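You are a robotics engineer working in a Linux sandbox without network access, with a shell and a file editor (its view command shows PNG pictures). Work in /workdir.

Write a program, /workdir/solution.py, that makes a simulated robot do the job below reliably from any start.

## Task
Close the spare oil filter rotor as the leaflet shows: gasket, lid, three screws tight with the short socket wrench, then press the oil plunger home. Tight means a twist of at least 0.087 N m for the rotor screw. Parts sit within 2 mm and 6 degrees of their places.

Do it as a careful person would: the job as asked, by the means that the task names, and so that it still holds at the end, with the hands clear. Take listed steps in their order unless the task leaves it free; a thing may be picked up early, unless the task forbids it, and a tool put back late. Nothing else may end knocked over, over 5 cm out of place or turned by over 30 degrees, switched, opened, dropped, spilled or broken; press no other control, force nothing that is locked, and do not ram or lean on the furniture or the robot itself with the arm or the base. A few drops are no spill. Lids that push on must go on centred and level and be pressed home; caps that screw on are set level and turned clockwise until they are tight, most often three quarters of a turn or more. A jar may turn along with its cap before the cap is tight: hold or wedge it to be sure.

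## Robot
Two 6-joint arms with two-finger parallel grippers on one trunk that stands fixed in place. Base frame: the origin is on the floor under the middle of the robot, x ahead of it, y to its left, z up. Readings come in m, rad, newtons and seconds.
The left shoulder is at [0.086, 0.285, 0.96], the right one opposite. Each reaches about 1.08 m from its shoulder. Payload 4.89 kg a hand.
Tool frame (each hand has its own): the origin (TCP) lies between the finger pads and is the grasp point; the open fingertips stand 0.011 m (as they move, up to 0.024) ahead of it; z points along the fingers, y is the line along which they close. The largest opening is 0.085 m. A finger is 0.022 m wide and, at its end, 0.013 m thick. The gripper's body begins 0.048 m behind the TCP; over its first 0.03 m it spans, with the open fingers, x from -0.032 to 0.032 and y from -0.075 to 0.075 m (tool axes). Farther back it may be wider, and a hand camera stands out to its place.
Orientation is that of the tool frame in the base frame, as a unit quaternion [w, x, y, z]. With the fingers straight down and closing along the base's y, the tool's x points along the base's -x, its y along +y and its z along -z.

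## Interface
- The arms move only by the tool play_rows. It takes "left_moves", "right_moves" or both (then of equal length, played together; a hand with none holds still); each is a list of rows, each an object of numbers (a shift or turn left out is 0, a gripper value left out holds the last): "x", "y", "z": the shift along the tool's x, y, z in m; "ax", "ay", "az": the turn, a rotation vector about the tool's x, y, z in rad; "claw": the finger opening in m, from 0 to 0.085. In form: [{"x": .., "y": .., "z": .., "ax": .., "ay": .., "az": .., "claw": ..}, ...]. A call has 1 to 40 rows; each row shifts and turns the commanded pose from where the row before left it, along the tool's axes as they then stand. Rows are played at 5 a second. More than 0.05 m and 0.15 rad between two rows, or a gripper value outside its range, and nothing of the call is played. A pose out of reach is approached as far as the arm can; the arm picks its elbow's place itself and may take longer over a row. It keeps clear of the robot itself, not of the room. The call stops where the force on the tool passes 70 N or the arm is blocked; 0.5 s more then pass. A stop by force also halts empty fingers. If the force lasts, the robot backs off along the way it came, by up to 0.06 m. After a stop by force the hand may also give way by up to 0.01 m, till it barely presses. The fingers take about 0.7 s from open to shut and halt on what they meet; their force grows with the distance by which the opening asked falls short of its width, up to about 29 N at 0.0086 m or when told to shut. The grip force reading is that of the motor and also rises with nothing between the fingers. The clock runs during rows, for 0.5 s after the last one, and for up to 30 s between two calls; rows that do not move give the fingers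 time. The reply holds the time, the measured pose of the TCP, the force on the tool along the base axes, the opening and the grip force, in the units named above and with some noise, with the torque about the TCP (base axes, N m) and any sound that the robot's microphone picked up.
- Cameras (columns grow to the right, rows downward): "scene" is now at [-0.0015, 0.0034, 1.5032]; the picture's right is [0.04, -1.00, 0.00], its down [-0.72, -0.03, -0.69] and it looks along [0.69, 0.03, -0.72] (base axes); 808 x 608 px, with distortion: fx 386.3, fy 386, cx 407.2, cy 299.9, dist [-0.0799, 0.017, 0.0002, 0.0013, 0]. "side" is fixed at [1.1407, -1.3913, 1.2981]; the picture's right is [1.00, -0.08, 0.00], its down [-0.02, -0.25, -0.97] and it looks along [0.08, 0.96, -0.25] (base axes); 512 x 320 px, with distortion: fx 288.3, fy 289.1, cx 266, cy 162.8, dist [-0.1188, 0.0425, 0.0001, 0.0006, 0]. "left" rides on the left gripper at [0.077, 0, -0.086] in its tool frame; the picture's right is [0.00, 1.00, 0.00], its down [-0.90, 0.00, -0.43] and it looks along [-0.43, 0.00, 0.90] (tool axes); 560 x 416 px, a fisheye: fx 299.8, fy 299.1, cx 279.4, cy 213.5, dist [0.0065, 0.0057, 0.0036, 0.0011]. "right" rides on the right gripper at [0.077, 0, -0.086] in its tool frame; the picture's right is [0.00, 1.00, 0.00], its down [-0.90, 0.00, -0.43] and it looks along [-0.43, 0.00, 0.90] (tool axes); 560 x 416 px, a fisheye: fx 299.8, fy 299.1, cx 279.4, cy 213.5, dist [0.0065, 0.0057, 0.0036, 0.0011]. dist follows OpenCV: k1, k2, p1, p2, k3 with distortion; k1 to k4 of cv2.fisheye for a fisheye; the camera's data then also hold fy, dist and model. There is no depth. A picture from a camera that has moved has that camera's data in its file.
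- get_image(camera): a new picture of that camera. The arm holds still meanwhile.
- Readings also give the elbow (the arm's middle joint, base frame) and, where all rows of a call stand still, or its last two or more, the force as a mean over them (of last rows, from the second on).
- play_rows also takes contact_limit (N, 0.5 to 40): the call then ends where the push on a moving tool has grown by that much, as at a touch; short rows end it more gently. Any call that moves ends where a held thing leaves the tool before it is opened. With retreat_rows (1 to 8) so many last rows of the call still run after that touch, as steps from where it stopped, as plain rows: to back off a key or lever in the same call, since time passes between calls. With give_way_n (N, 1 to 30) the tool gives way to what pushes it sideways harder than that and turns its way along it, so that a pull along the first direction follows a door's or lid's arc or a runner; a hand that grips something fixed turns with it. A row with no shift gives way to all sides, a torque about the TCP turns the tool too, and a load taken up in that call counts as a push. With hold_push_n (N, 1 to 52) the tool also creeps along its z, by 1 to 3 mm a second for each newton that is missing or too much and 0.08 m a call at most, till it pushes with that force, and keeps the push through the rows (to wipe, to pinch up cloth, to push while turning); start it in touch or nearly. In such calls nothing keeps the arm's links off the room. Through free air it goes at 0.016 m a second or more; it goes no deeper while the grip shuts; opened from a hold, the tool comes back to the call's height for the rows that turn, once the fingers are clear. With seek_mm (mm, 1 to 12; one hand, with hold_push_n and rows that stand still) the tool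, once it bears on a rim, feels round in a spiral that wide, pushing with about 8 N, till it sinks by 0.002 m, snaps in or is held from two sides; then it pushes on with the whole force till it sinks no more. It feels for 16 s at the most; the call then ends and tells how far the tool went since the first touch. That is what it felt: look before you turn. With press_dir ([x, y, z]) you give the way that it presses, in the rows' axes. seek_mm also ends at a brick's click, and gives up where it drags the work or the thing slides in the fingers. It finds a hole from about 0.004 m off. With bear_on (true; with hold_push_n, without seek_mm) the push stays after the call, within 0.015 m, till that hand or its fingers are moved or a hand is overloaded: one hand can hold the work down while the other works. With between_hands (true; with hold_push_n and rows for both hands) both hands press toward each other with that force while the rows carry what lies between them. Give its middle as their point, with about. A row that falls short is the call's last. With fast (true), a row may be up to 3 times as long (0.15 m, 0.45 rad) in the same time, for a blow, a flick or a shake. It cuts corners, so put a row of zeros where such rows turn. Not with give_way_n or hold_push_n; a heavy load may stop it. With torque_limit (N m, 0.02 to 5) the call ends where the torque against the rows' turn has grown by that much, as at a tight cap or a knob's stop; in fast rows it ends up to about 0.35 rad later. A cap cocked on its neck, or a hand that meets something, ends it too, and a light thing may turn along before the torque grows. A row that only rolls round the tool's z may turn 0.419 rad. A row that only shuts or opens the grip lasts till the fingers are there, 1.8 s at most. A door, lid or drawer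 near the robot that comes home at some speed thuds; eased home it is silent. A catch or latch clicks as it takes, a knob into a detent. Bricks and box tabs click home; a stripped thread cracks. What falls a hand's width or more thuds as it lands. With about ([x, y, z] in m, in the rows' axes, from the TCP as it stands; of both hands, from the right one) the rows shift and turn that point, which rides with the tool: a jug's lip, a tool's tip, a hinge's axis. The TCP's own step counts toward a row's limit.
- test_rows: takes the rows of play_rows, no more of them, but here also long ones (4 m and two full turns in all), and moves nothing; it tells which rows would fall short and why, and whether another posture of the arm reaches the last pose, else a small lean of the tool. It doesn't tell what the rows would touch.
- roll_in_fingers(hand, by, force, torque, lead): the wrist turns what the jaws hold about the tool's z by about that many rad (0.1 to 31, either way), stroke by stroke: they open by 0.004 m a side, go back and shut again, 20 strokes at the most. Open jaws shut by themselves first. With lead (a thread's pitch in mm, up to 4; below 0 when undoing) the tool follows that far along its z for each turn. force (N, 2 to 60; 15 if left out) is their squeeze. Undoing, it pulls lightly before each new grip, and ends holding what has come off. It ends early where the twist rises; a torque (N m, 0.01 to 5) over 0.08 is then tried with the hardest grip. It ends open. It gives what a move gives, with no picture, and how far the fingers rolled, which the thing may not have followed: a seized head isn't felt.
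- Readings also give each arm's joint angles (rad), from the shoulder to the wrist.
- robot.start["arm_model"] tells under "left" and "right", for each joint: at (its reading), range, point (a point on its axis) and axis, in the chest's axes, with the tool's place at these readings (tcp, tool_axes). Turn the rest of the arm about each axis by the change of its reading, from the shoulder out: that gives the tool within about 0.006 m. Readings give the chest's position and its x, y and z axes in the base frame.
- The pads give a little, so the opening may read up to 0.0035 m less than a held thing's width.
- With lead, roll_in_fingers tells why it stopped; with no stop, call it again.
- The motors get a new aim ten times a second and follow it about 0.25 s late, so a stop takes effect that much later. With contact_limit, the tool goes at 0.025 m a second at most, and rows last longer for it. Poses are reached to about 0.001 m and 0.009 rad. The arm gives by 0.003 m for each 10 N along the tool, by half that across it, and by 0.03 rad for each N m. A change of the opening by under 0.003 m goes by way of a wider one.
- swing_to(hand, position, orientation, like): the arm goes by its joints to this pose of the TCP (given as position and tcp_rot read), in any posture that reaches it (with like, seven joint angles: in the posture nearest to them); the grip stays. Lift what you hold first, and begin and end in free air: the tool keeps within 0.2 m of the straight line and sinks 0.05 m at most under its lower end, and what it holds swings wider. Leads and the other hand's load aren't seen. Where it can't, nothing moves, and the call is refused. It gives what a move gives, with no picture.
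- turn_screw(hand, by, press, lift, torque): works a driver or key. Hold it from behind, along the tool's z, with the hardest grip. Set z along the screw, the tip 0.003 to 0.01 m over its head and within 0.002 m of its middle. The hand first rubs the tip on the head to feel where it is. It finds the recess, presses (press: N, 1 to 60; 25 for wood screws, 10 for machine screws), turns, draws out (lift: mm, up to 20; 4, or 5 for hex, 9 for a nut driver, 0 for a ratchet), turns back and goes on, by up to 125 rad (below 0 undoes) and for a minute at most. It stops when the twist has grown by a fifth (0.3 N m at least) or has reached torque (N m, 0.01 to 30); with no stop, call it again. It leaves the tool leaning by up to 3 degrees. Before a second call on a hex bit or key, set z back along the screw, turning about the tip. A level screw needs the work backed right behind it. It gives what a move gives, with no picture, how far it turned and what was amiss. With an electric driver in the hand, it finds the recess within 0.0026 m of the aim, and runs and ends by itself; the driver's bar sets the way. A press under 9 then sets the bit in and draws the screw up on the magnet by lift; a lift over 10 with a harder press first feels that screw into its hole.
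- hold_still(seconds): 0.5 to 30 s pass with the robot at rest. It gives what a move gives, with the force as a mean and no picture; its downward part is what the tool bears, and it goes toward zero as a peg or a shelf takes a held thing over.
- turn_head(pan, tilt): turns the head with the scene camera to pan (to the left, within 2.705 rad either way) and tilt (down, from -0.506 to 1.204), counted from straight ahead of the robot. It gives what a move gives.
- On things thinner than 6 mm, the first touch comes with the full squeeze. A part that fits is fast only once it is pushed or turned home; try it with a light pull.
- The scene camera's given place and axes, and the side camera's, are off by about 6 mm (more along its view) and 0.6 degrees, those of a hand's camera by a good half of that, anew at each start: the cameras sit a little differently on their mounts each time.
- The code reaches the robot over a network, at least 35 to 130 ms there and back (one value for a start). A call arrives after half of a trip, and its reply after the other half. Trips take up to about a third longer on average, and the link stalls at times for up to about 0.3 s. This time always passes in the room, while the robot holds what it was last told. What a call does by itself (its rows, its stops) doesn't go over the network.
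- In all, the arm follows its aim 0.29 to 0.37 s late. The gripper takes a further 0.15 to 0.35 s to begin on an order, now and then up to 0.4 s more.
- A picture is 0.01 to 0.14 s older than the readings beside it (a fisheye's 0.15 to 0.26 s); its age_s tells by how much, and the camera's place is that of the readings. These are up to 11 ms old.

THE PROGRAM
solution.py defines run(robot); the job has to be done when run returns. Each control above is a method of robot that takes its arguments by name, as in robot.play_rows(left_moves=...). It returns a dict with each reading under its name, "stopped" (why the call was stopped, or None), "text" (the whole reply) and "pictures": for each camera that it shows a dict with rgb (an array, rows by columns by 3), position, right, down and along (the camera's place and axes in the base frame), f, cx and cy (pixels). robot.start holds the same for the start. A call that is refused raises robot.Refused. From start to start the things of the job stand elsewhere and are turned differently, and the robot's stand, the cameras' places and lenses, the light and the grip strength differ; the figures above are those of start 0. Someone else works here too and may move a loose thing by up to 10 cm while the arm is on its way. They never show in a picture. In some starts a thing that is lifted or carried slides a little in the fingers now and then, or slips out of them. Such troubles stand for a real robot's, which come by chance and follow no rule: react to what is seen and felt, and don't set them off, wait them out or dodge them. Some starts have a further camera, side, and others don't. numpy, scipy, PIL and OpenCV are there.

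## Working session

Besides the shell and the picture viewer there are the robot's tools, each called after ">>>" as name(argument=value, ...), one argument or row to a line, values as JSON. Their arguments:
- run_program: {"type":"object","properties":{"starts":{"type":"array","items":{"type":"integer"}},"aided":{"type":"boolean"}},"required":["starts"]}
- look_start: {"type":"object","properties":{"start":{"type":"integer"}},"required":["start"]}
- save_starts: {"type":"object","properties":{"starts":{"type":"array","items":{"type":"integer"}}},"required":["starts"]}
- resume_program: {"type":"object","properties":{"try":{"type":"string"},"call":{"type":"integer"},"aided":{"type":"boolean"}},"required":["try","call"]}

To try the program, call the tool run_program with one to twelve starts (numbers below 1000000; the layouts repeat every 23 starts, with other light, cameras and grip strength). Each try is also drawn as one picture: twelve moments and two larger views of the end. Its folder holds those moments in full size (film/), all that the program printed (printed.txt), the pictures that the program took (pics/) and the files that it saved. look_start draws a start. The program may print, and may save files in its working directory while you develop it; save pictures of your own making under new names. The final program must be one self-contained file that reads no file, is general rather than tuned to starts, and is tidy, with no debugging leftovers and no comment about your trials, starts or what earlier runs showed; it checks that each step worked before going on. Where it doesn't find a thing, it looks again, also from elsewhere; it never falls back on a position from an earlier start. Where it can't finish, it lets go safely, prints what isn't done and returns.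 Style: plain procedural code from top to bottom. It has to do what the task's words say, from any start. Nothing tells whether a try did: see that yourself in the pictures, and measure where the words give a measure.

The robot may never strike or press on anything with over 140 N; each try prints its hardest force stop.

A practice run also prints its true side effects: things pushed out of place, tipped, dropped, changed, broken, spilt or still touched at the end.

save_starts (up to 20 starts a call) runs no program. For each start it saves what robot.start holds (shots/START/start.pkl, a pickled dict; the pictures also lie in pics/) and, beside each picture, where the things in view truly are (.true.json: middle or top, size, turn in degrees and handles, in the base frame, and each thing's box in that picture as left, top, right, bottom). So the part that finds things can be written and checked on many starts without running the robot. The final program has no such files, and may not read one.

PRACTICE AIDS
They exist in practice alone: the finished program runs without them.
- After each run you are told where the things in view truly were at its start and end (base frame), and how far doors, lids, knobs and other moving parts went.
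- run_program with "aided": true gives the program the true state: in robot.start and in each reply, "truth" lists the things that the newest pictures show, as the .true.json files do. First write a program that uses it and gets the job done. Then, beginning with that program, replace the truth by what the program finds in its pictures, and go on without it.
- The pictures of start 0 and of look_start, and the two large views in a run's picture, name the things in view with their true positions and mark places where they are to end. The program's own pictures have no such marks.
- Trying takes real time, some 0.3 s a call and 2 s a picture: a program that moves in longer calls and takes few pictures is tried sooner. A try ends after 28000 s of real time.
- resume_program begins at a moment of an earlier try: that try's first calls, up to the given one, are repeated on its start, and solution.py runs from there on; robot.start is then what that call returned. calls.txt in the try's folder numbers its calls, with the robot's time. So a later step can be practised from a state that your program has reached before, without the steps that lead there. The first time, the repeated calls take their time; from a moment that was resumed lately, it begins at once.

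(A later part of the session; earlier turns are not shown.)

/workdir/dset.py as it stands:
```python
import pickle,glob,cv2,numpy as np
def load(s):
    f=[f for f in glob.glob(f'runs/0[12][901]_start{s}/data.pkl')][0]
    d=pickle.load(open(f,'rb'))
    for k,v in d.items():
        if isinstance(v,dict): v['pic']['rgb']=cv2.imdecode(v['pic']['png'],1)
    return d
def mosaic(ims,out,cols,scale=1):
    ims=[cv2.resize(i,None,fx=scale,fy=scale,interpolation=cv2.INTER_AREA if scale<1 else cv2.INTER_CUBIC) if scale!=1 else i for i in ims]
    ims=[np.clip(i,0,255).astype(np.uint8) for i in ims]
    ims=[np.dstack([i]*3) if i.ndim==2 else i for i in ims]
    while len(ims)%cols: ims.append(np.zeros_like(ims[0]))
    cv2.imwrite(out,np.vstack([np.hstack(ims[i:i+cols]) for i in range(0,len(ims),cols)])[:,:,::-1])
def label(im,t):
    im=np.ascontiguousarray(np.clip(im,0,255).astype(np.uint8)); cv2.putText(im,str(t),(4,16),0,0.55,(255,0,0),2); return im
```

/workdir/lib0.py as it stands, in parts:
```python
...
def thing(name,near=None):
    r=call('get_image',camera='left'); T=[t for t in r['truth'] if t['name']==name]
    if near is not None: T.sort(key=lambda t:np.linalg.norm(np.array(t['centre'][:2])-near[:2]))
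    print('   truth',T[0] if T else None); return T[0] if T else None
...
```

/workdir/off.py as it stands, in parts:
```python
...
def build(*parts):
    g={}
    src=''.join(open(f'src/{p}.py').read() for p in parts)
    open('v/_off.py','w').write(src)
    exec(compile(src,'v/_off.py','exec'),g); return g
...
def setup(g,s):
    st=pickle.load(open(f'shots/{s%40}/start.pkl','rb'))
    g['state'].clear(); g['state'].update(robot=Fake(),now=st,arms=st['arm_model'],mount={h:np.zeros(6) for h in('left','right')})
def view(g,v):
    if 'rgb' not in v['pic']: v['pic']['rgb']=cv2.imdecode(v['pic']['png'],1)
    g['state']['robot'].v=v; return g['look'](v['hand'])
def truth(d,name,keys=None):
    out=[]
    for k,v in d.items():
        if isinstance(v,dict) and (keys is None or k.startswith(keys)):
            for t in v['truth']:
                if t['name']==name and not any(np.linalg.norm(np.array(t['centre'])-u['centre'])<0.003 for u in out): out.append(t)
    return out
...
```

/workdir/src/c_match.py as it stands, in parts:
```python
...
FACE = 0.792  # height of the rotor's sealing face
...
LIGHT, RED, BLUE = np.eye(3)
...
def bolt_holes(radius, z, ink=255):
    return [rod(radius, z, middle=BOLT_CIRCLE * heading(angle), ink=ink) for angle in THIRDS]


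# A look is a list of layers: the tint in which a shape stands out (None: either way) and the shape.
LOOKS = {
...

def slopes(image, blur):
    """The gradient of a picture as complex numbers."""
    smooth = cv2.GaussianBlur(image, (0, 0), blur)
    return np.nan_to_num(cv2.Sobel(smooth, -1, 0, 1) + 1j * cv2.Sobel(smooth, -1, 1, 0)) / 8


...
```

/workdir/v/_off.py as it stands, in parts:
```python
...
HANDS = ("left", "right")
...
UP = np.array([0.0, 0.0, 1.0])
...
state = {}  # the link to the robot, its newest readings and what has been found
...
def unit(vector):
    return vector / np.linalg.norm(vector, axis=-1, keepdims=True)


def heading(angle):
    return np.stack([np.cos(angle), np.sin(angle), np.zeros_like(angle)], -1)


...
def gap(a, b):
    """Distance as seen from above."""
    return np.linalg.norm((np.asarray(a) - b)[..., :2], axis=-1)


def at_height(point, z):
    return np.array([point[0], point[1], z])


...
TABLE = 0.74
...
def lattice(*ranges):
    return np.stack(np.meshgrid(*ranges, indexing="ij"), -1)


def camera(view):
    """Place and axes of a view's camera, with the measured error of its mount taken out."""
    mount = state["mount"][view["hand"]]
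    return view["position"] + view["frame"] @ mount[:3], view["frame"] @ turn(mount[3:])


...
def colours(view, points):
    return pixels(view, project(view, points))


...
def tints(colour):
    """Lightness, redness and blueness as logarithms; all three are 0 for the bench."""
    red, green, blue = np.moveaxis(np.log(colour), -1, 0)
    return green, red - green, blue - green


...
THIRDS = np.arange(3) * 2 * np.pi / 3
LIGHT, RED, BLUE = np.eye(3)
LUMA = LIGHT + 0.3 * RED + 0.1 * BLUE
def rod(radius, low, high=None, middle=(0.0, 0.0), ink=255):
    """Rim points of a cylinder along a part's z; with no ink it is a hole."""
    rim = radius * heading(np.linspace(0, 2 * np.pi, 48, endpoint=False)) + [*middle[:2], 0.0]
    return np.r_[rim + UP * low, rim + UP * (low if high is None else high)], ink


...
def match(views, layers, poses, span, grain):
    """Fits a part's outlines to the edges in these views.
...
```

View /workdir/v/a.png

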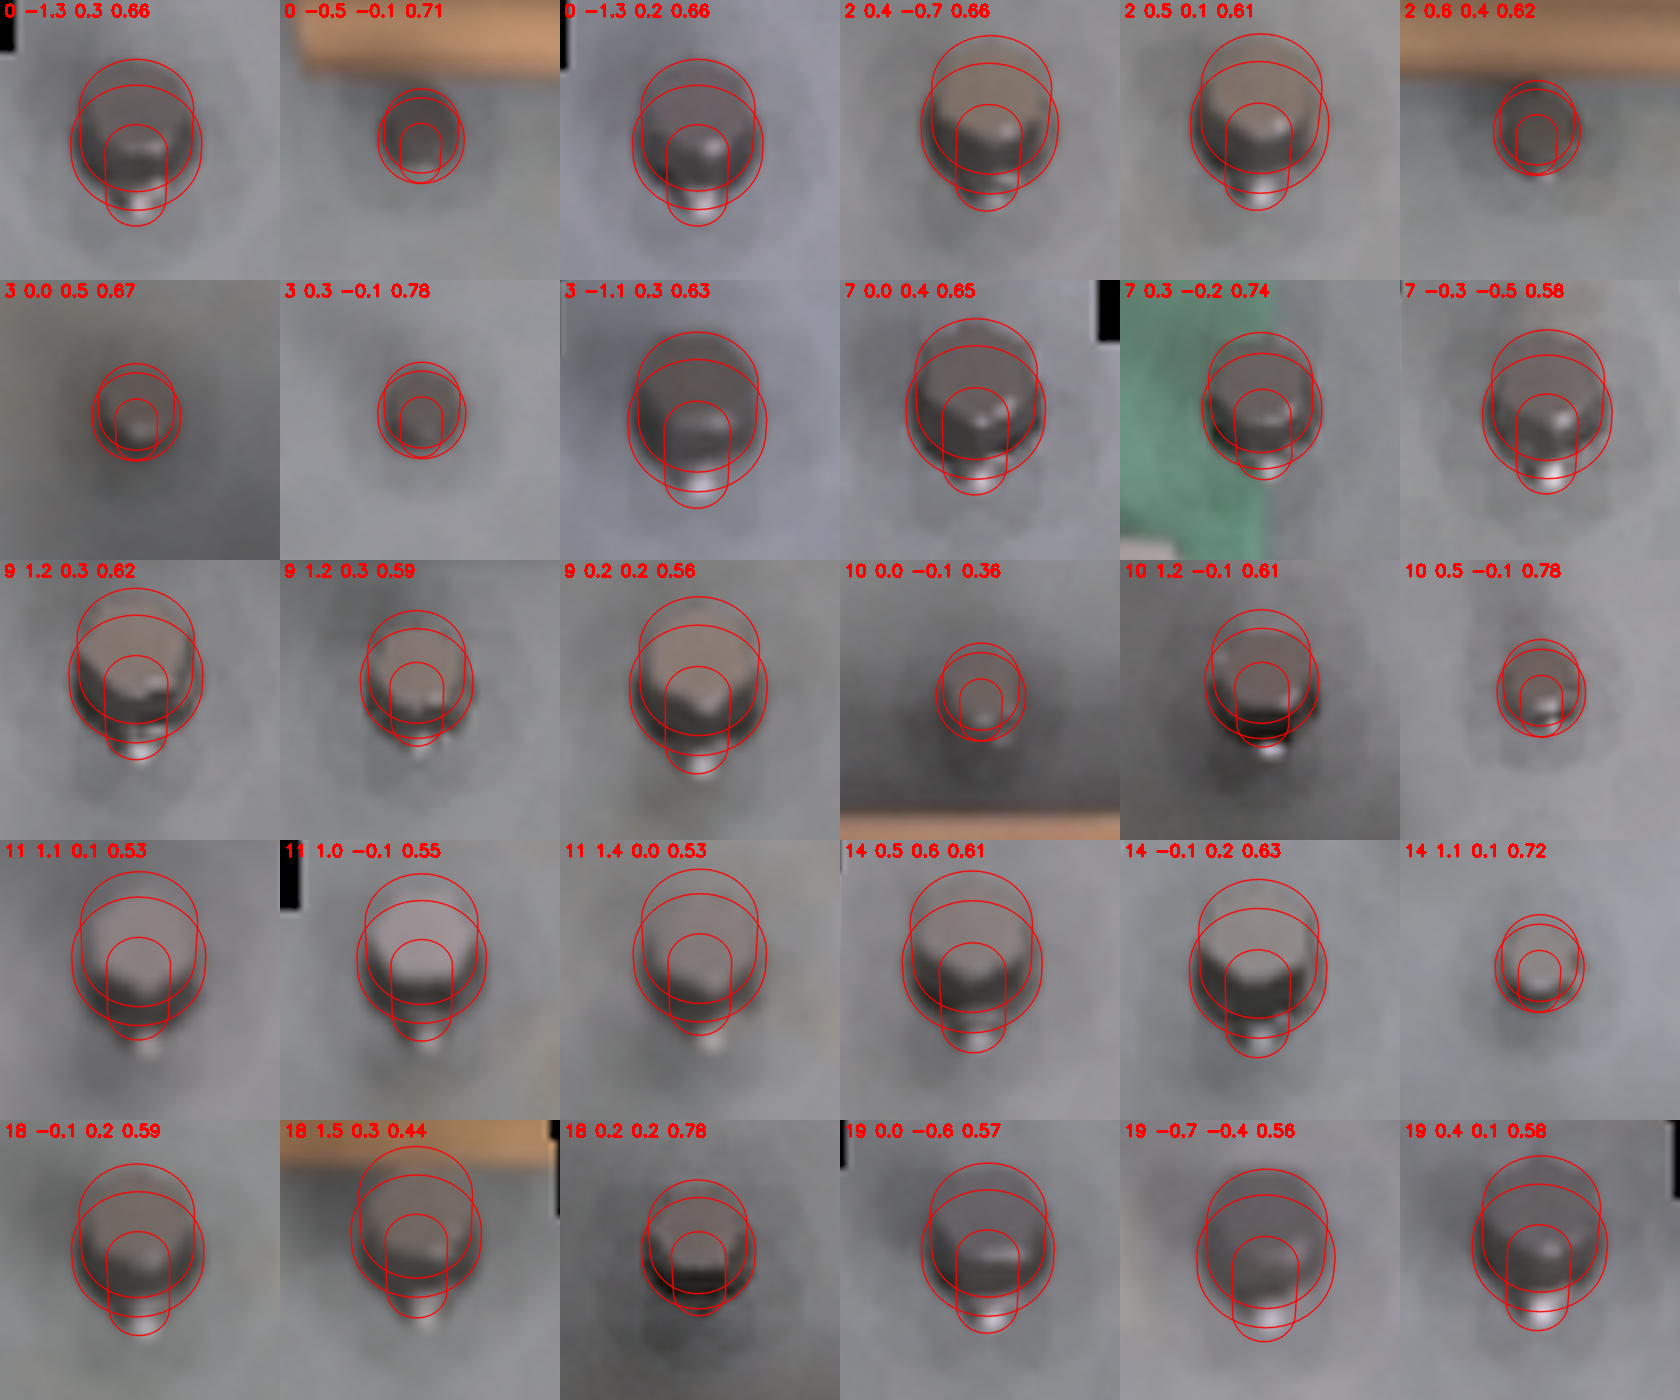

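```bash
cd /workdir && cat > t9.py <<'E'
from off import *
import warnings; warnings.simplefilter('ignore')
np.set_printoptions(precision=2,suppress=True,linewidth=200)
g=build('a_core','b_cam','c_match'); globals().update({k:v for k,v in g.items() if not k.startswith('__')})
M=pickle.load(open('v/mounts.pkl','rb')); I=np.eye(3); C=[]
for s in range(0,23):
    d=dset.load(s); setup(g,s); state['mount'],o,A=M[s]; off=o-d['rotor']
    for k,e in d.items():
        if not isinstance(e,dict): continue
        v=None
        for t in e['truth']:
            if t['name']!='rotor screw' or t['tilt']>3: continue
            c=at_height(t['centre'],0.748 if t['foot_top_z'][0]>0.745 else 0.74)+off
            eye=e['pic']['position']; tan=(c-eye)[:2]/(eye-c)[2]
            if np.linalg.norm(tan)>0.9 or np.linalg.norm(eye-c)>0.21: continue
            v=v or view(g,e)
            if np.isfinite(colours(v,c+0.008*heading(THIRDS)[None]+UP*0.01)).all(): C.append((M[s][0],v,c,unit(tan)))
def ev(name,L):
    E=[]
    for m,v,c,u in C:
        state['mount']=m; f,_,sc=match([v],L,[(c+[0.0003,0.0002,0],I)],0.004,0.0002); e=(f-c)[:2]*1e3
        E.append([e@u,e[0]*u[1]-e[1]*u[0],sc])
    E=np.array(E); print(name,len(E),'mean',E.mean(0),'sd',E.std(0),'max',abs(E[:,:2]).max(0),'min score',E[:,2].min().round(2))
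for r1,r2 in ((5.2,4.4),(4.8,4.0),(4.5,4.0),(4.5,3.7),(4.2,3.7)):
    head=[rod(r1*1e-3,0.0087,0.0102),rod(r2*1e-3,0.0102,0.0155)]; sh=[rod(0.0023,0.0003,0.0087)]; top=[rod(r2*1e-3-0.0002,0.0157,ink=0)]
    print(r1,r2)
    ev(' sil',[(2*RED-LIGHT,head+sh)])
    ev(' head',[(2*RED-LIGHT,head)])
    ev(' head+cres',[(2*RED-LIGHT,head),(-LUMA,head+top)])
    ev(' head+cres+uns',[(2*RED-LIGHT,head),(-LUMA,head+top),(None,head+sh+top)])
E
python t9.py
```

```text
5.2 4.4
 sil 137 mean [ 0.16 -0.01  0.74] sd [0.57 0.41 0.08] max [1.95 1.29] min score 0.42
 head 137 mean [0.03 0.01 0.75] sd [0.55 0.4  0.07] max [1.78 1.29] min score 0.45
 head+cres 137 mean [0.14 0.02 0.63] sd [0.48 0.41 0.06] max [1.35 1.35] min score 0.47
 head+cres+uns 137 mean [0.14 0.04 0.61] sd [0.47 0.37 0.07] max [1.21 1.17] min score 0.45
4.8 4.0
 sil 137 mean [ 0.24 -0.04  0.81] sd [0.57 0.44 0.11] max [1.68 1.25] min score 0.4
 head 137 mean [ 0.11 -0.03  0.82] sd [0.55 0.43 0.1 ] max [1.9  1.23] min score 0.44
 head+cres 137 mean [-0.12  0.    0.71] sd [0.5  0.41 0.07] max [1.64 1.22] min score 0.46
 head+cres+uns 137 mean [-0.12  0.03  0.67] sd [0.46 0.4  0.08] max [1.4  1.28] min score 0.48
4.5 4.0
 sil 137 mean [ 0.11 -0.05  0.8 ] sd [0.58 0.44 0.12] max [1.49 1.23] min score 0.41
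 head 137 mean [-0.06 -0.04  0.82] sd [0.57 0.43 0.11] max [1.68 1.23] min score 0.43
 head+cres 137 mean [-0.28 -0.01  0.72] sd [0.5  0.42 0.07] max [1.75 1.2 ] min score 0.5
 head+cres+uns 137 mean [-0.26  0.    0.68] sd [0.47 0.42 0.08] max [1.45 1.27] min score 0.49
4.5 3.7
 sil 137 mean [ 0.33 -0.07  0.8 ] sd [0.59 0.45 0.13] max [1.71 1.23] min score 0.42
 head 137 mean [ 0.21 -0.05  0.81] sd [0.66 0.44 0.12] max [2.08 1.23] min score 0.4
 head+cres 137 mean [-0.25 -0.02  0.71] sd [0.52 0.43 0.09] max [1.84 1.26] min score 0.5
 head+cres+uns 137 mean [-0.25 -0.    0.67] sd [0.47 0.43 0.09] max [1.5  1.25] min score 0.49
4.2 3.7
 sil 137 mean [ 0.18 -0.09  0.75] sd [0.63 0.51 0.14] max [1.94 1.35] min score 0.35
 head 137 mean [ 0.02 -0.09  0.77] sd [0.65 0.5  0.13] max [1.76 1.42] min score 0.38
 head+cres 137 mean [-0.46 -0.05  0.68] sd [0.53 0.46 0.09] max [1.98 1.26] min score 0.47
 head+cres+uns 137 mean [-0.43 -0.04  0.64] sd [0.5  0.46 0.09] max [1.69 1.31] min score 0.45
```

```bash
cd /workdir && for r in 015 016 017; do echo == $r; grep -v '^   trim\|^move\|truth' runs/${r}_start0/printed.txt | cut -c1-230 | tail -32; done
```

```text
== 015
back t 173.3 [0.7169, 0.0464, 0.9267] [-0.002, 0.966, -0.257, 0.0] F [0.6, -0.1, -1.2] T [-0.02, 0.01, -0.03] w 0.0116 28.9 []
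seat t 175.9 [0.721, 0.0458, 0.9233] [0.0, 0.967, -0.253, -0.003] F [-1.0, -1.2, 8.1] T [-0.07, 0.11, -0.03] w 0.0116 28.4 []
turn t 181.8 [0.7211, 0.0457, 0.9225] [0.001, 0.965, 0.263, -0.002] F [-0.5, -0.3, 5.0] T [-0.03, 0.13, 0.01] w 0.0116 29.3 []
back t 186.0 [0.7208, 0.0448, 0.9272] [0.002, 0.967, -0.255, 0.0] F [0.3, 0.4, -1.0] T [0.01, 0.03, -0.02] w 0.0116 28.6 []
seat t 188.6 [0.7206, 0.0459, 0.9224] [-0.002, 0.967, -0.255, -0.001] F [-0.7, -0.7, 7.4] T [-0.07, 0.1, 0.02] w 0.0116 28.5 []
turn t 194.6 [0.7212, 0.0455, 0.9217] [-0.001, 0.965, 0.262, 0.0] F [-0.6, -0.8, 3.1] T [-0.09, 0.04, 0.04] w 0.0116 28.7 []
back t 198.6 [0.7202, 0.0469, 0.9262] [-0.001, 0.966, -0.257, 0.001] F [1.0, -0.4, -1.6] T [0.0, 0.01, -0.01] w 0.0116 28.7 []
seat t 201.2 [0.7215, 0.0463, 0.9218] [0.0, 0.967, -0.254, -0.003] F [-0.2, -0.4, 6.6] T [-0.03, 0.17, 0.04] w 0.0116 28.4 []
turn t 207.1 [0.7218, 0.0459, 0.9211] [-0.001, 0.965, 0.263, -0.005] F [-0.8, 0.2, 5.9] T [-0.05, 0.14, 0.06] w 0.0116 29.0 []
back t 211.1 [0.7219, 0.0458, 0.9261] [-0.001, 0.966, -0.257, -0.002] F [1.2, -0.4, 0.2] T [-0.02, -0.02, 0.0] w 0.0116 29.1 []
seat t 213.7 [0.7207, 0.0458, 0.9212] [0.002, 0.968, -0.253, 0.0] F [0.0, -1.5, 7.8] T [0.01, 0.12, 0.0] w 0.0116 28.9 []
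turn t 220.0 [0.7209, 0.0459, 0.9204] [0.001, 0.965, 0.262, 0.0] F [0.7, -0.5, 4.8] T [-0.03, -0.08, 0.01] w 0.0116 28.3 []
back t 224.1 [0.721, 0.0456, 0.926] [0.001, 0.967, -0.256, 0.002] F [0.7, -0.2, -1.5] T [0.0, 0.0, 0.01] w 0.0116 29.0 []
seat t 227.7 [0.7209, 0.0456, 0.9203] [-0.004, 0.967, -0.256, 0.0] F [-1.0, -0.4, 7.6] T [-0.08, 0.11, -0.04] w 0.0116 28.7 []
turn t 233.7 [0.721, 0.0458, 0.9197] [0.002, 0.965, 0.261, 0.002] F [-1.1, -2.2, 6.6] T [-0.12, 0.14, 0.01] w 0.0116 29.0 []
back t 237.6 [0.7211, 0.0465, 0.9246] [-0.003, 0.967, -0.256, 0.001] F [-0.6, -0.7, -0.9] T [-0.03, -0.01, 0.03] w 0.0119 28.8 []
seat t 240.3 [0.7215, 0.0464, 0.9235] [0.0, 0.966, -0.257, 0.0] F [0.1, 1.1, 3.9] T [0.08, 0.03, 0.04] w 0.0119 28.8 []
turn t 246.5 [0.7207, 0.0455, 0.9181] [0.0, 0.959, 0.282, 0.001] F [-0.1, -0.1, -1.5] T [0.04, -0.03, -0.03] w 0.0119 28.9 ['stopped in row 26 (right hand): the torque grew by the amount asked; the commanded pose is now the measur
[0.0, 0.03, -0.05]
[-0.02, 0.01, -0.01]
[-0.02, 0.02, -0.01]
[-0.01, 0.01, -0.02]
[-0.04, 0.03, 0.03]
== 016
seat t 258.1 [0.7211, 0.0459, 0.9227] [0.001, -0.282, 0.959, -0.001] F [0.3, 0.2, -1.0] T [0.07, -0.01, -0.01] w 0.012 29.1 []
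turn t 259.4 [0.721, 0.0458, 0.922] [0.002, -0.263, 0.965, 0.0] F [0.4, 0.8, -0.7] T [0.01, -0.04, -0.02] w 0.012 28.4 ['stopped in row 3 (right hand): the torque grew by the amount asked; the commanded pose is now the measured on
0 29.0 0.1 [0.05, 0.05, 0.07] [0.7211, 0.0459, 0.922] 0.012 []
1 27.1 0.2 [0.1, 0.12, 0.1] [0.7211, 0.0459, 0.922] 0.012 []
2 25.3 0.17 [0.11, 0.12, 0.1] [0.7211, 0.0459, 0.922] 0.012 []
3 23.4 0.13 [0.07, 0.12, 0.12] [0.7211, 0.0459, 0.922] 0.012 []
4 21.8 0.17 [0.14, 0.1, 0.08] [0.7211, 0.0459, 0.922] 0.012 []
5 19.9 0.23 [0.16, 0.13, 0.14] [0.721, 0.0458, 0.922] 0.012 []
6 18.4 0.22 [0.12, 0.13, 0.08] [0.721, 0.0458, 0.922] 0.012 []
7 16.6 0.22 [0.17, 0.14, 0.13] [0.721, 0.0458, 0.922] 0.012 []
8 14.8 0.29 [0.13, 0.11, 0.11] [0.721, 0.0458, 0.922] 0.012 []
9 13.3 0.28 [0.17, 0.18, 0.18] [0.721, 0.0457, 0.922] 0.012 []
10 11.4 0.25 [0.18, 0.18, 0.13] [0.721, 0.0457, 0.922] 0.012 []
11 9.8 0.31 [0.21, 0.22, 0.2] [0.7211, 0.0457, 0.922] 0.012 []
12 8.0 0.26 [0.19, 0.18, 0.15] [0.7211, 0.0457, 0.922] 0.012 []
13 6.3 0.31 [0.23, 0.17, 0.21] [0.7211, 0.0457, 0.922] 0.012 []
14 4.4 0.34 [0.18, 0.17, 0.19] [0.7211, 0.0457, 0.922] 0.012 []
15 2.7 0.32 [0.27, 0.18, 0.22] [0.7211, 0.0457, 0.922] 0.012 []
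16 1.1 0.31 [0.24, 0.2, 0.24] [0.7211, 0.0457, 0.922] 0.012 []
17 -0.3 0.34 [0.27, 0.27, 0.26] [0.7211, 0.0457, 0.922] 0.012 []
18 -2.1 0.34 [0.25, 0.3, 0.22] [0.7211, 0.0457, 0.922] 0.012 []
19 -4.0 0.41 [0.29, 0.3, 0.28] [0.7211, 0.0457, 0.922] 0.012 []
20 -5.7 0.42 [0.3, 0.31, 0.32] [0.7211, 0.0457, 0.922] 0.012 []
21 -7.5 0.4 [0.33, 0.3, 0.3] [0.7212, 0.0457, 0.922] 0.012 []
22 -9.1 0.37 [0.16, 0.19, 0.22] [0.7212, 0.0457, 0.922] 0.012 []
23 -10.9 0.49 [0.34, 0.28, 0.3] [0.7212, 0.0457, 0.922] 0.012 []
24 -12.4 0.42 [0.31, 0.32, 0.32] [0.721, 0.0456, 0.922] 0.012 []
25 -14.3 0.43 [0.38, 0.37, 0.35] [0.7211, 0.0456, 0.922] 0.012 []
26 -15.7 0.46 [0.41, 0.35, 0.36] [0.7211, 0.0456, 0.922] 0.012 []
27 -17.5 0.46 [0.38, 0.37, 0.38] [0.7211, 0.0456, 0.922] 0.012 []
28 -19.3 0.5 [0.38, 0.41, 0.36] [0.7212, 0.0456, 0.922] 0.0118 []
29 -21.2 0.49 [0.41, 0.41, 0.43] [0.7212, 0.0456, 0.922] 0.0123 []
== 017
0 -28.0 0.58 [0.48] [0.7212, 0.0458, 0.922] 0.0124 []
1 -34.7 0.63 [0.51] [0.7212, 0.0462, 0.9219] 0.0124 []
2 -41.4 0.65 [0.58] [0.7211, 0.0459, 0.9219] 0.0127 []
3 -48.7 0.72 [0.59] [0.7211, 0.0458, 0.9219] 0.0127 []
4 -55.5 0.79 [0.78] [0.721, 0.0458, 0.9219] 0.0132 []
5 -62.3 0.83 [0.71] [0.721, 0.0458, 0.9219] 0.0146 []
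6 -69.5 0.9 [0.73] [0.7209, 0.0459, 0.9219] 0.016 []
7 -76.4 0.91 [0.79] [0.7211, 0.0459, 0.9219] 0.0172 []
8 -83.0 0.95 [0.78] [0.721, 0.0459, 0.922] 0.0181 []
9 -90.0 1.02 [0.88] [0.7209, 0.046, 0.9219] 0.0188 []
10 -97.2 1.02 [0.77] [0.7212, 0.0462, 0.922] 0.0191 []
11 -103.6 1.08 [0.94] [0.7209, 0.046, 0.9219] 0.0211 []
12 -110.5 1.19 [1.11] [0.7209, 0.0463, 0.9218] 0.0228 []
13 -117.6 1.17 [1.03] [0.7209, 0.0463, 0.9218] 0.0228 []
14 -124.2 1.28 [1.05] [0.7209, 0.0462, 0.922] 0.0228 []
15 -131.1 1.27 [1.21] [0.7209, 0.0463, 0.922] 0.0234 []
lift t 435.9 [0.7214, 0.046, 0.9323] [0.001, 0.885, 0.466, 0.0] F [-3.1, -0.1, -18.3] T [0.0, 0.03, 0.9] w 0.0202 28.4 []
```

```bash
cd /workdir && python - <<'E'
s=open('src/c_match.py').read()
i=s.index('# A look is'); j=s.index('def slopes')
s=s[:i]+'''def bar(radius, length, z):
    """Rim points of a cylinder along a part's x."""
    return rod(radius, -length / 2, length / 2)[0][:, ::-1] + UP * z, 255


SCREW_HEAD = [rod(0.005, 0.0087, 0.0102), rod(0.0042, 0.0102, 0.0155)]
SCREW_SHANK = [rod(0.0024, 0.0002, 0.0087)]
SCREW_TOP = [rod(0.004, 0.0157, ink=0)]
GASKET = [rod(0.037, 0.0, 0.0015), rod(0.0207, 0.0008, ink=0)]
PLUNGER = [rod(0.0045, 0.0, 0.01), rod(0.0073, 0.01, 0.022)]
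WRENCH = [rod(0.0068, 0.0, 0.02), rod(0.004, 0.02, 0.116), bar(0.004, 0.1, 0.121), rod(0.006, 0.115, 0.126)]

# A look is a list of layers: the tint in which a shape stands out (None: either way) and the shape.
LOOKS = {
    "hole": [(-LUMA, [rod(0.0024, 0.0)])],
    "rotor": [(-LUMA, bolt_holes(0.0024, 0.0)), (None, [rod(0.0204, 0.0)])],
    "gasket": [(None, GASKET), (None, bolt_holes(0.0035, 0.001)),
               (-RED, GASKET), (RED, bolt_holes(0.0035, 0.001))],
    "lid": [(-LUMA, bolt_holes(0.00275, 0.0082)), (None, [rod(0.0367, 0.006, 0.008)]),
            (-BLUE, [rod(0.0367, 0.005, 0.008)])],
    "screw": [(2 * RED - LIGHT, SCREW_HEAD), (-LUMA, SCREW_HEAD + SCREW_TOP),
              (None, SCREW_HEAD + SCREW_SHANK + SCREW_TOP)],
    "screw outline": [(2 * RED - LIGHT, SCREW_HEAD + SCREW_SHANK), (None, SCREW_HEAD + SCREW_SHANK)],
    "plunger": [(LUMA, [rod(0.0072, 0.0215)]), (-LUMA, [rod(0.0025, 0.022)]), (None, PLUNGER)],
    "plunger outline": [(None, PLUNGER)],
    "wrench": [(None, WRENCH[2:]), (LUMA, WRENCH[2:]), (None, [rod(0.004, 0.05, 0.116)])],
}


'''+s[j:]
open('src/c_match.py','w').write(s)
E
cat > src/d_find.py <<'E'


# ---------------------------------------------------------------- the bench from above

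CELL = 0.002
BENCH = lattice(np.arange(0.55, 1.06, CELL), np.arange(-0.62, 0.56, CELL), [0.0])[:, :, 0]

# What gives a thing away from afar: its height, its tint, and the bands in and around it.
HINTS = {
    "rotor": (0.748, lambda light, red, blue: red < -0.15, (0.04, 0.054), (0.08, 0.09)),
    "gasket": (0.75, lambda light, red, blue: red < -0.15, (0.023, 0.035), (0.04, 0.046)),
    "lid": (0.748, lambda light, red, blue: blue < -0.3 - red, (0.0, 0.034), (0.04, 0.046)),
    "screw": (0.749, lambda light, red, blue: 2 * red - light, (0.0, 0.005), (0.006, 0.01)),
    "plunger": (0.761, lambda light, red, blue: light + blue, (0.002, 0.007), (0.008, 0.012)),
    "wrench": (0.785, lambda light, red, blue: red > 0.2, (0.0, 0.02), (0.05, 0.06)),
}


def from_above(views, z):
    """The tints that each view shows at this height over each cell of the bench."""
    return tints(np.array([colours(view, BENCH + UP * z) for view in views]))


def band_mean(image, valid, band):
    reach = np.arange(-int(band[1] / CELL), int(band[1] / CELL) + 1) * CELL
    radius = np.linalg.norm(lattice(reach, reach), axis=-1)
    kernel = np.float32((radius >= band[0]) & (radius <= band[1]))
    total, cover = (cv2.filter2D(np.float32(np.where(valid, part, 0.0)), -1, kernel / kernel.sum())
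                    for part in (image, 1.0))
    return total, cover


def candidates(kind, views, allowed, count):
    """The places in the allowed cells that look most like this kind of thing."""
    z, tint, inner, outer = HINTS[kind]
    score, votes = 0.0, 0.5
    for light, red, blue in zip(*from_above(views, z)):
        (inside, cover), (around, cover_around) = (
            band_mean(tint(light, red, blue), np.isfinite(light), band) for band in (inner, outer))
        seen = (cover > 0.6) & (cover_around > 0.3)
        contrast = inside / np.maximum(cover, 0.3) - around / np.maximum(cover_around, 0.3)
        score, votes = score + seen * np.tanh(2 * contrast), votes + seen
    score = np.where(allowed, score / votes, 0.0)
    peaks = (score == ndimage.maximum_filter(score, 7)) & (score > 0.05)
    return BENCH[peaks][np.argsort(-score[peaks])[:count]]


def leaflet_heights(views):
    """Heights of the standing leaflets, from the long bright edge at their foot."""
    light, red, blue = (np.ma.median(np.ma.masked_invalid(tint), 0).filled(0.0)
                        for tint in from_above(views, TABLE + 0.002))
    behind, before = np.roll(light, -2, 0), np.roll(light, 2, 0)
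    edge = (behind - before > 0.15) & (behind > 0.15) & (np.abs(np.roll(red, -2, 0)) < 0.16)
    feet = np.zeros_like(edge)
    for slant in range(-10, 11):
        line = cv2.line(np.zeros((21, 71), np.float32), (0, 10 - slant), (70, 10 + slant), 1 / 71)
        feet |= cv2.filter2D(np.float32(edge), -1, line, borderType=cv2.BORDER_CONSTANT) > 0.6
    feet &= BENCH[..., 0] > 0.75
    depth = np.cumsum(np.maximum.accumulate(ndimage.maximum_filter(feet, (1, 21)), 0), 0) * CELL
    return TABLE + np.minimum(2.2 * depth, 0.28)


def fixture_heights(views):
    """Heights of the wooden, dark and blue things, carved from their outlines in all views."""
    heights, standing = np.full(BENCH.shape[:2], TABLE), True
    for z in np.arange(TABLE + 0.003, 0.87, 0.006):
        light, red, blue = from_above(views, z)
        solid = (red > 0.2) & (blue > -0.35 - red) | (blue > 0.15) | (light < -0.9)
        seen = np.isfinite(light).sum(0)
        standing = standing & ndimage.binary_closing(solid.sum(0) > 0.8 * seen, np.ones((3, 3)))
        heights[standing] = z + 0.003
    return ndimage.grey_opening(heights, 3)


def rotor_heights(views):
    """Heights of the rotor and of the green plate under it."""
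    light, red, _ = from_above(views, 0.748)
    distance = gap(BENCH, state["rotor"][0])
    green = ((red < -0.15).sum(0) > 0.5 * np.isfinite(light).sum(0)) & (distance < 0.082)
    plate = cv2.boxPoints(cv2.minAreaRect(np.argwhere(green | (distance < 0.05))[:, ::-1].astype(np.float32)))
    inside = cv2.fillConvexPoly(np.zeros(green.shape), np.rint(plate).astype(np.int32), 1.0)
    return np.where(distance < 0.04, FACE + 0.0015, TABLE + 0.008 * inside)


def height_under(points):
    cells = np.rint((points - BENCH[0, 0])[..., :2] / CELL).astype(int)
    cells = np.clip(cells, 0, np.array(BENCH.shape[:2]) - 1)
    return state["heights"][cells[..., 0], cells[..., 1]]


def in_sight(eye, point):
    ray = point + np.linspace(0.006, 0.15, 40)[:, None] * unit(eye - point)
    return (ray[:, 2] > height_under(ray) - 0.004).all()


def best_views(views, point, count):
    """The nearest views that show this point."""
    useful = [view for view in views if in_sight(camera(view)[0], point)
              and np.isfinite(colours(view, point + 0.006 * heading(THIRDS)[None])).all()]
    return sorted(useful, key=lambda view: np.linalg.norm(camera(view)[0] - point))[:count]
E
cat > t10.py <<'E'
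from off import *
np.set_printoptions(precision=2,suppress=True,linewidth=200)
g=build('a_core','b_cam','c_match','d_find'); globals().update({k:v for k,v in g.items() if not k.startswith('__')})
M=pickle.load(open('v/mounts.pkl','rb')); ims=[]; H={}
for s in range(23):
    d=dset.load(s); setup(g,s); t=time.time()
    S=[view(g,d[f'sur{i}']) for i in range(8)]
    leaf=leaflet_heights(S); r=candidates('rotor',S,leaf<=TABLE,1)[0]
    state['mount'],o,A=M[s]; state['rotor']=(o,A); off=o-d['rotor']
    V=[view(g,d[f'{h}{i}']) for h in HANDS for i in range(5)]
    leaf=leaflet_heights(S)
    state['heights']=hh=np.maximum.reduce([leaf,fixture_heights(S+V[::5]),rotor_heights(S)]); H[s]=hh
    out=[s,'rotor',(r-o)[:2]*1e3]
    for kind,name in (('gasket','rotor gasket'),('lid','rotor lid'),('wrench','short socket wrench'),('plunger','oil plunger'),('screw','rotor screw')):
        ok=(leaf<=TABLE) if kind in('wrench','gasket','lid') else hh<TABLE+0.01
        C=candidates(kind,S+V,ok,30); out.append(kind)
        for tt in truth(d,name,'sur'):
            e=gap(C,np.array(tt['centre'])+off); i=np.argmax(e<0.006) if e.min()<0.006 else e.argmin(); out.append(f'#{i}/{e[i]*1e3:.0f}')
    print(*out,round(time.time()-t))
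    ims.append(label(cv2.applyColorMap(np.clip((hh-TABLE)**0.6*800,0,255).astype(np.uint8),cv2.COLORMAP_TURBO)[::-1,::-1,::-1],s))
pickle.dump(H,open('v/heights.pkl','wb'))
mosaic(ims,'v/a.png',4,0.75)
E
python t10.py
```

```text
0 rotor [-1.13  1.28] gasket #0/2 lid #0/2 wrench #0/7 plunger #0/1 screw #1/2 #5/2 #2/2 18
1 rotor [-7.28  1.53] gasket #0/2 lid #0/1 wrench #0/15 plunger #4/1 screw #3/1 #1/1 #0/1 18
2 rotor [-0.74 -3.12] gasket #0/2 lid #0/1 wrench #0/5 plunger #1/1 screw #0/0 #1/1 #4/1 18
3 rotor [-0.7   1.16] gasket #0/2 lid #0/1 wrench #0/7 plunger #1/1 screw #8/0 #0/0 #1/1 18
4 rotor [-3.99  0.14] gasket #0/2 lid #0/2 wrench #0/5 plunger #0/0 screw #5/0 #1/2 #2/1 18
5 rotor [0.69 0.86] gasket #0/3 lid #0/1 wrench #0/7 plunger #1/1 screw #3/2 #2/1 #1/1 18
6 rotor [ 2.25 -3.81] gasket #0/2 lid #0/0 wrench #0/6 plunger #1/2 screw #3/0 #1/2 #2/1 19
7 rotor [-3.69  2.86] gasket #0/1 lid #0/1 wrench #0/7 plunger #26/2 screw #0/1 #16/3 #6/0 18
8 rotor [-0.89  2.98] gasket #0/1 lid #0/1 wrench #0/7 plunger #1/1 screw #1/1 #11/1 #0/1 18
9 rotor [-0.48 -1.35] gasket #0/3 lid #0/3 wrench #0/16 plunger #2/2 screw #2/2 #0/1 #1/2 18
10 rotor [-1.23  1.04] gasket #0/3 lid #0/1 wrench #0/5 plunger #0/2 screw #9/2 #17/1 #1/1 18
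11 rotor [-1.26 -0.74] gasket #0/2 lid #0/3 wrench #0/8 plunger #1/1 screw #0/1 #1/1 #2/0 18
12 rotor [-6.51 -1.41] gasket #0/3 lid #1/3 wrench #0/4 plunger #1/1 screw #5/1 #4/2 #1/2 18
13 rotor [-7.19 -3.28] gasket #0/3 lid #0/1 wrench #0/15 plunger #0/2 screw #1/1 #0/0 #2/1 18
14 rotor [-0.5   1.53] gasket #0/2 lid #0/2 wrench #0/5 plunger #3/3 screw #1/2 #0/1 #2/2 18
15 rotor [-1.72  1.55] gasket #0/3 lid #0/5 wrench #0/13 plunger #3/1 screw #2/1 #1/1 #0/2 18
16 rotor [-9.43  6.71] gasket #0/3 lid #0/1 wrench #0/15 plunger #0/1 screw #6/1 #0/1 #2/1 18
17 rotor [-3.31 -3.25] gasket #0/1 lid #1/1 wrench #0/7 plunger #2/1 screw #1/1 #0/1 #14/1 18
18 rotor [ 0.46 -1.3 ] gasket #0/3 lid #0/1 wrench #0/15 plunger #9/3 screw #3/1 #2/1 #20/2 18
19 rotor [-0.09 -1.54] gasket #0/2 lid #0/2 wrench #0/5 plunger #1/2 screw #2/1 #4/2 #1/1 18
20 rotor [-1.62  4.35] gasket #0/2 lid #1/5 wrench #0/7 plunger #2/1 screw #3/2 #2/1 #7/2 18
21 rotor [ 7.15 -5.25] gasket #0/3 lid #0/2 wrench #0/8 plunger #0/2 screw #0/1 #2/1 #21/2 18
22 rotor [-0.76 -1.13] gasket #0/2 lid #0/1 wrench #0/9 plunger #2/1 screw #0/1 #1/0 #11/1 18
```

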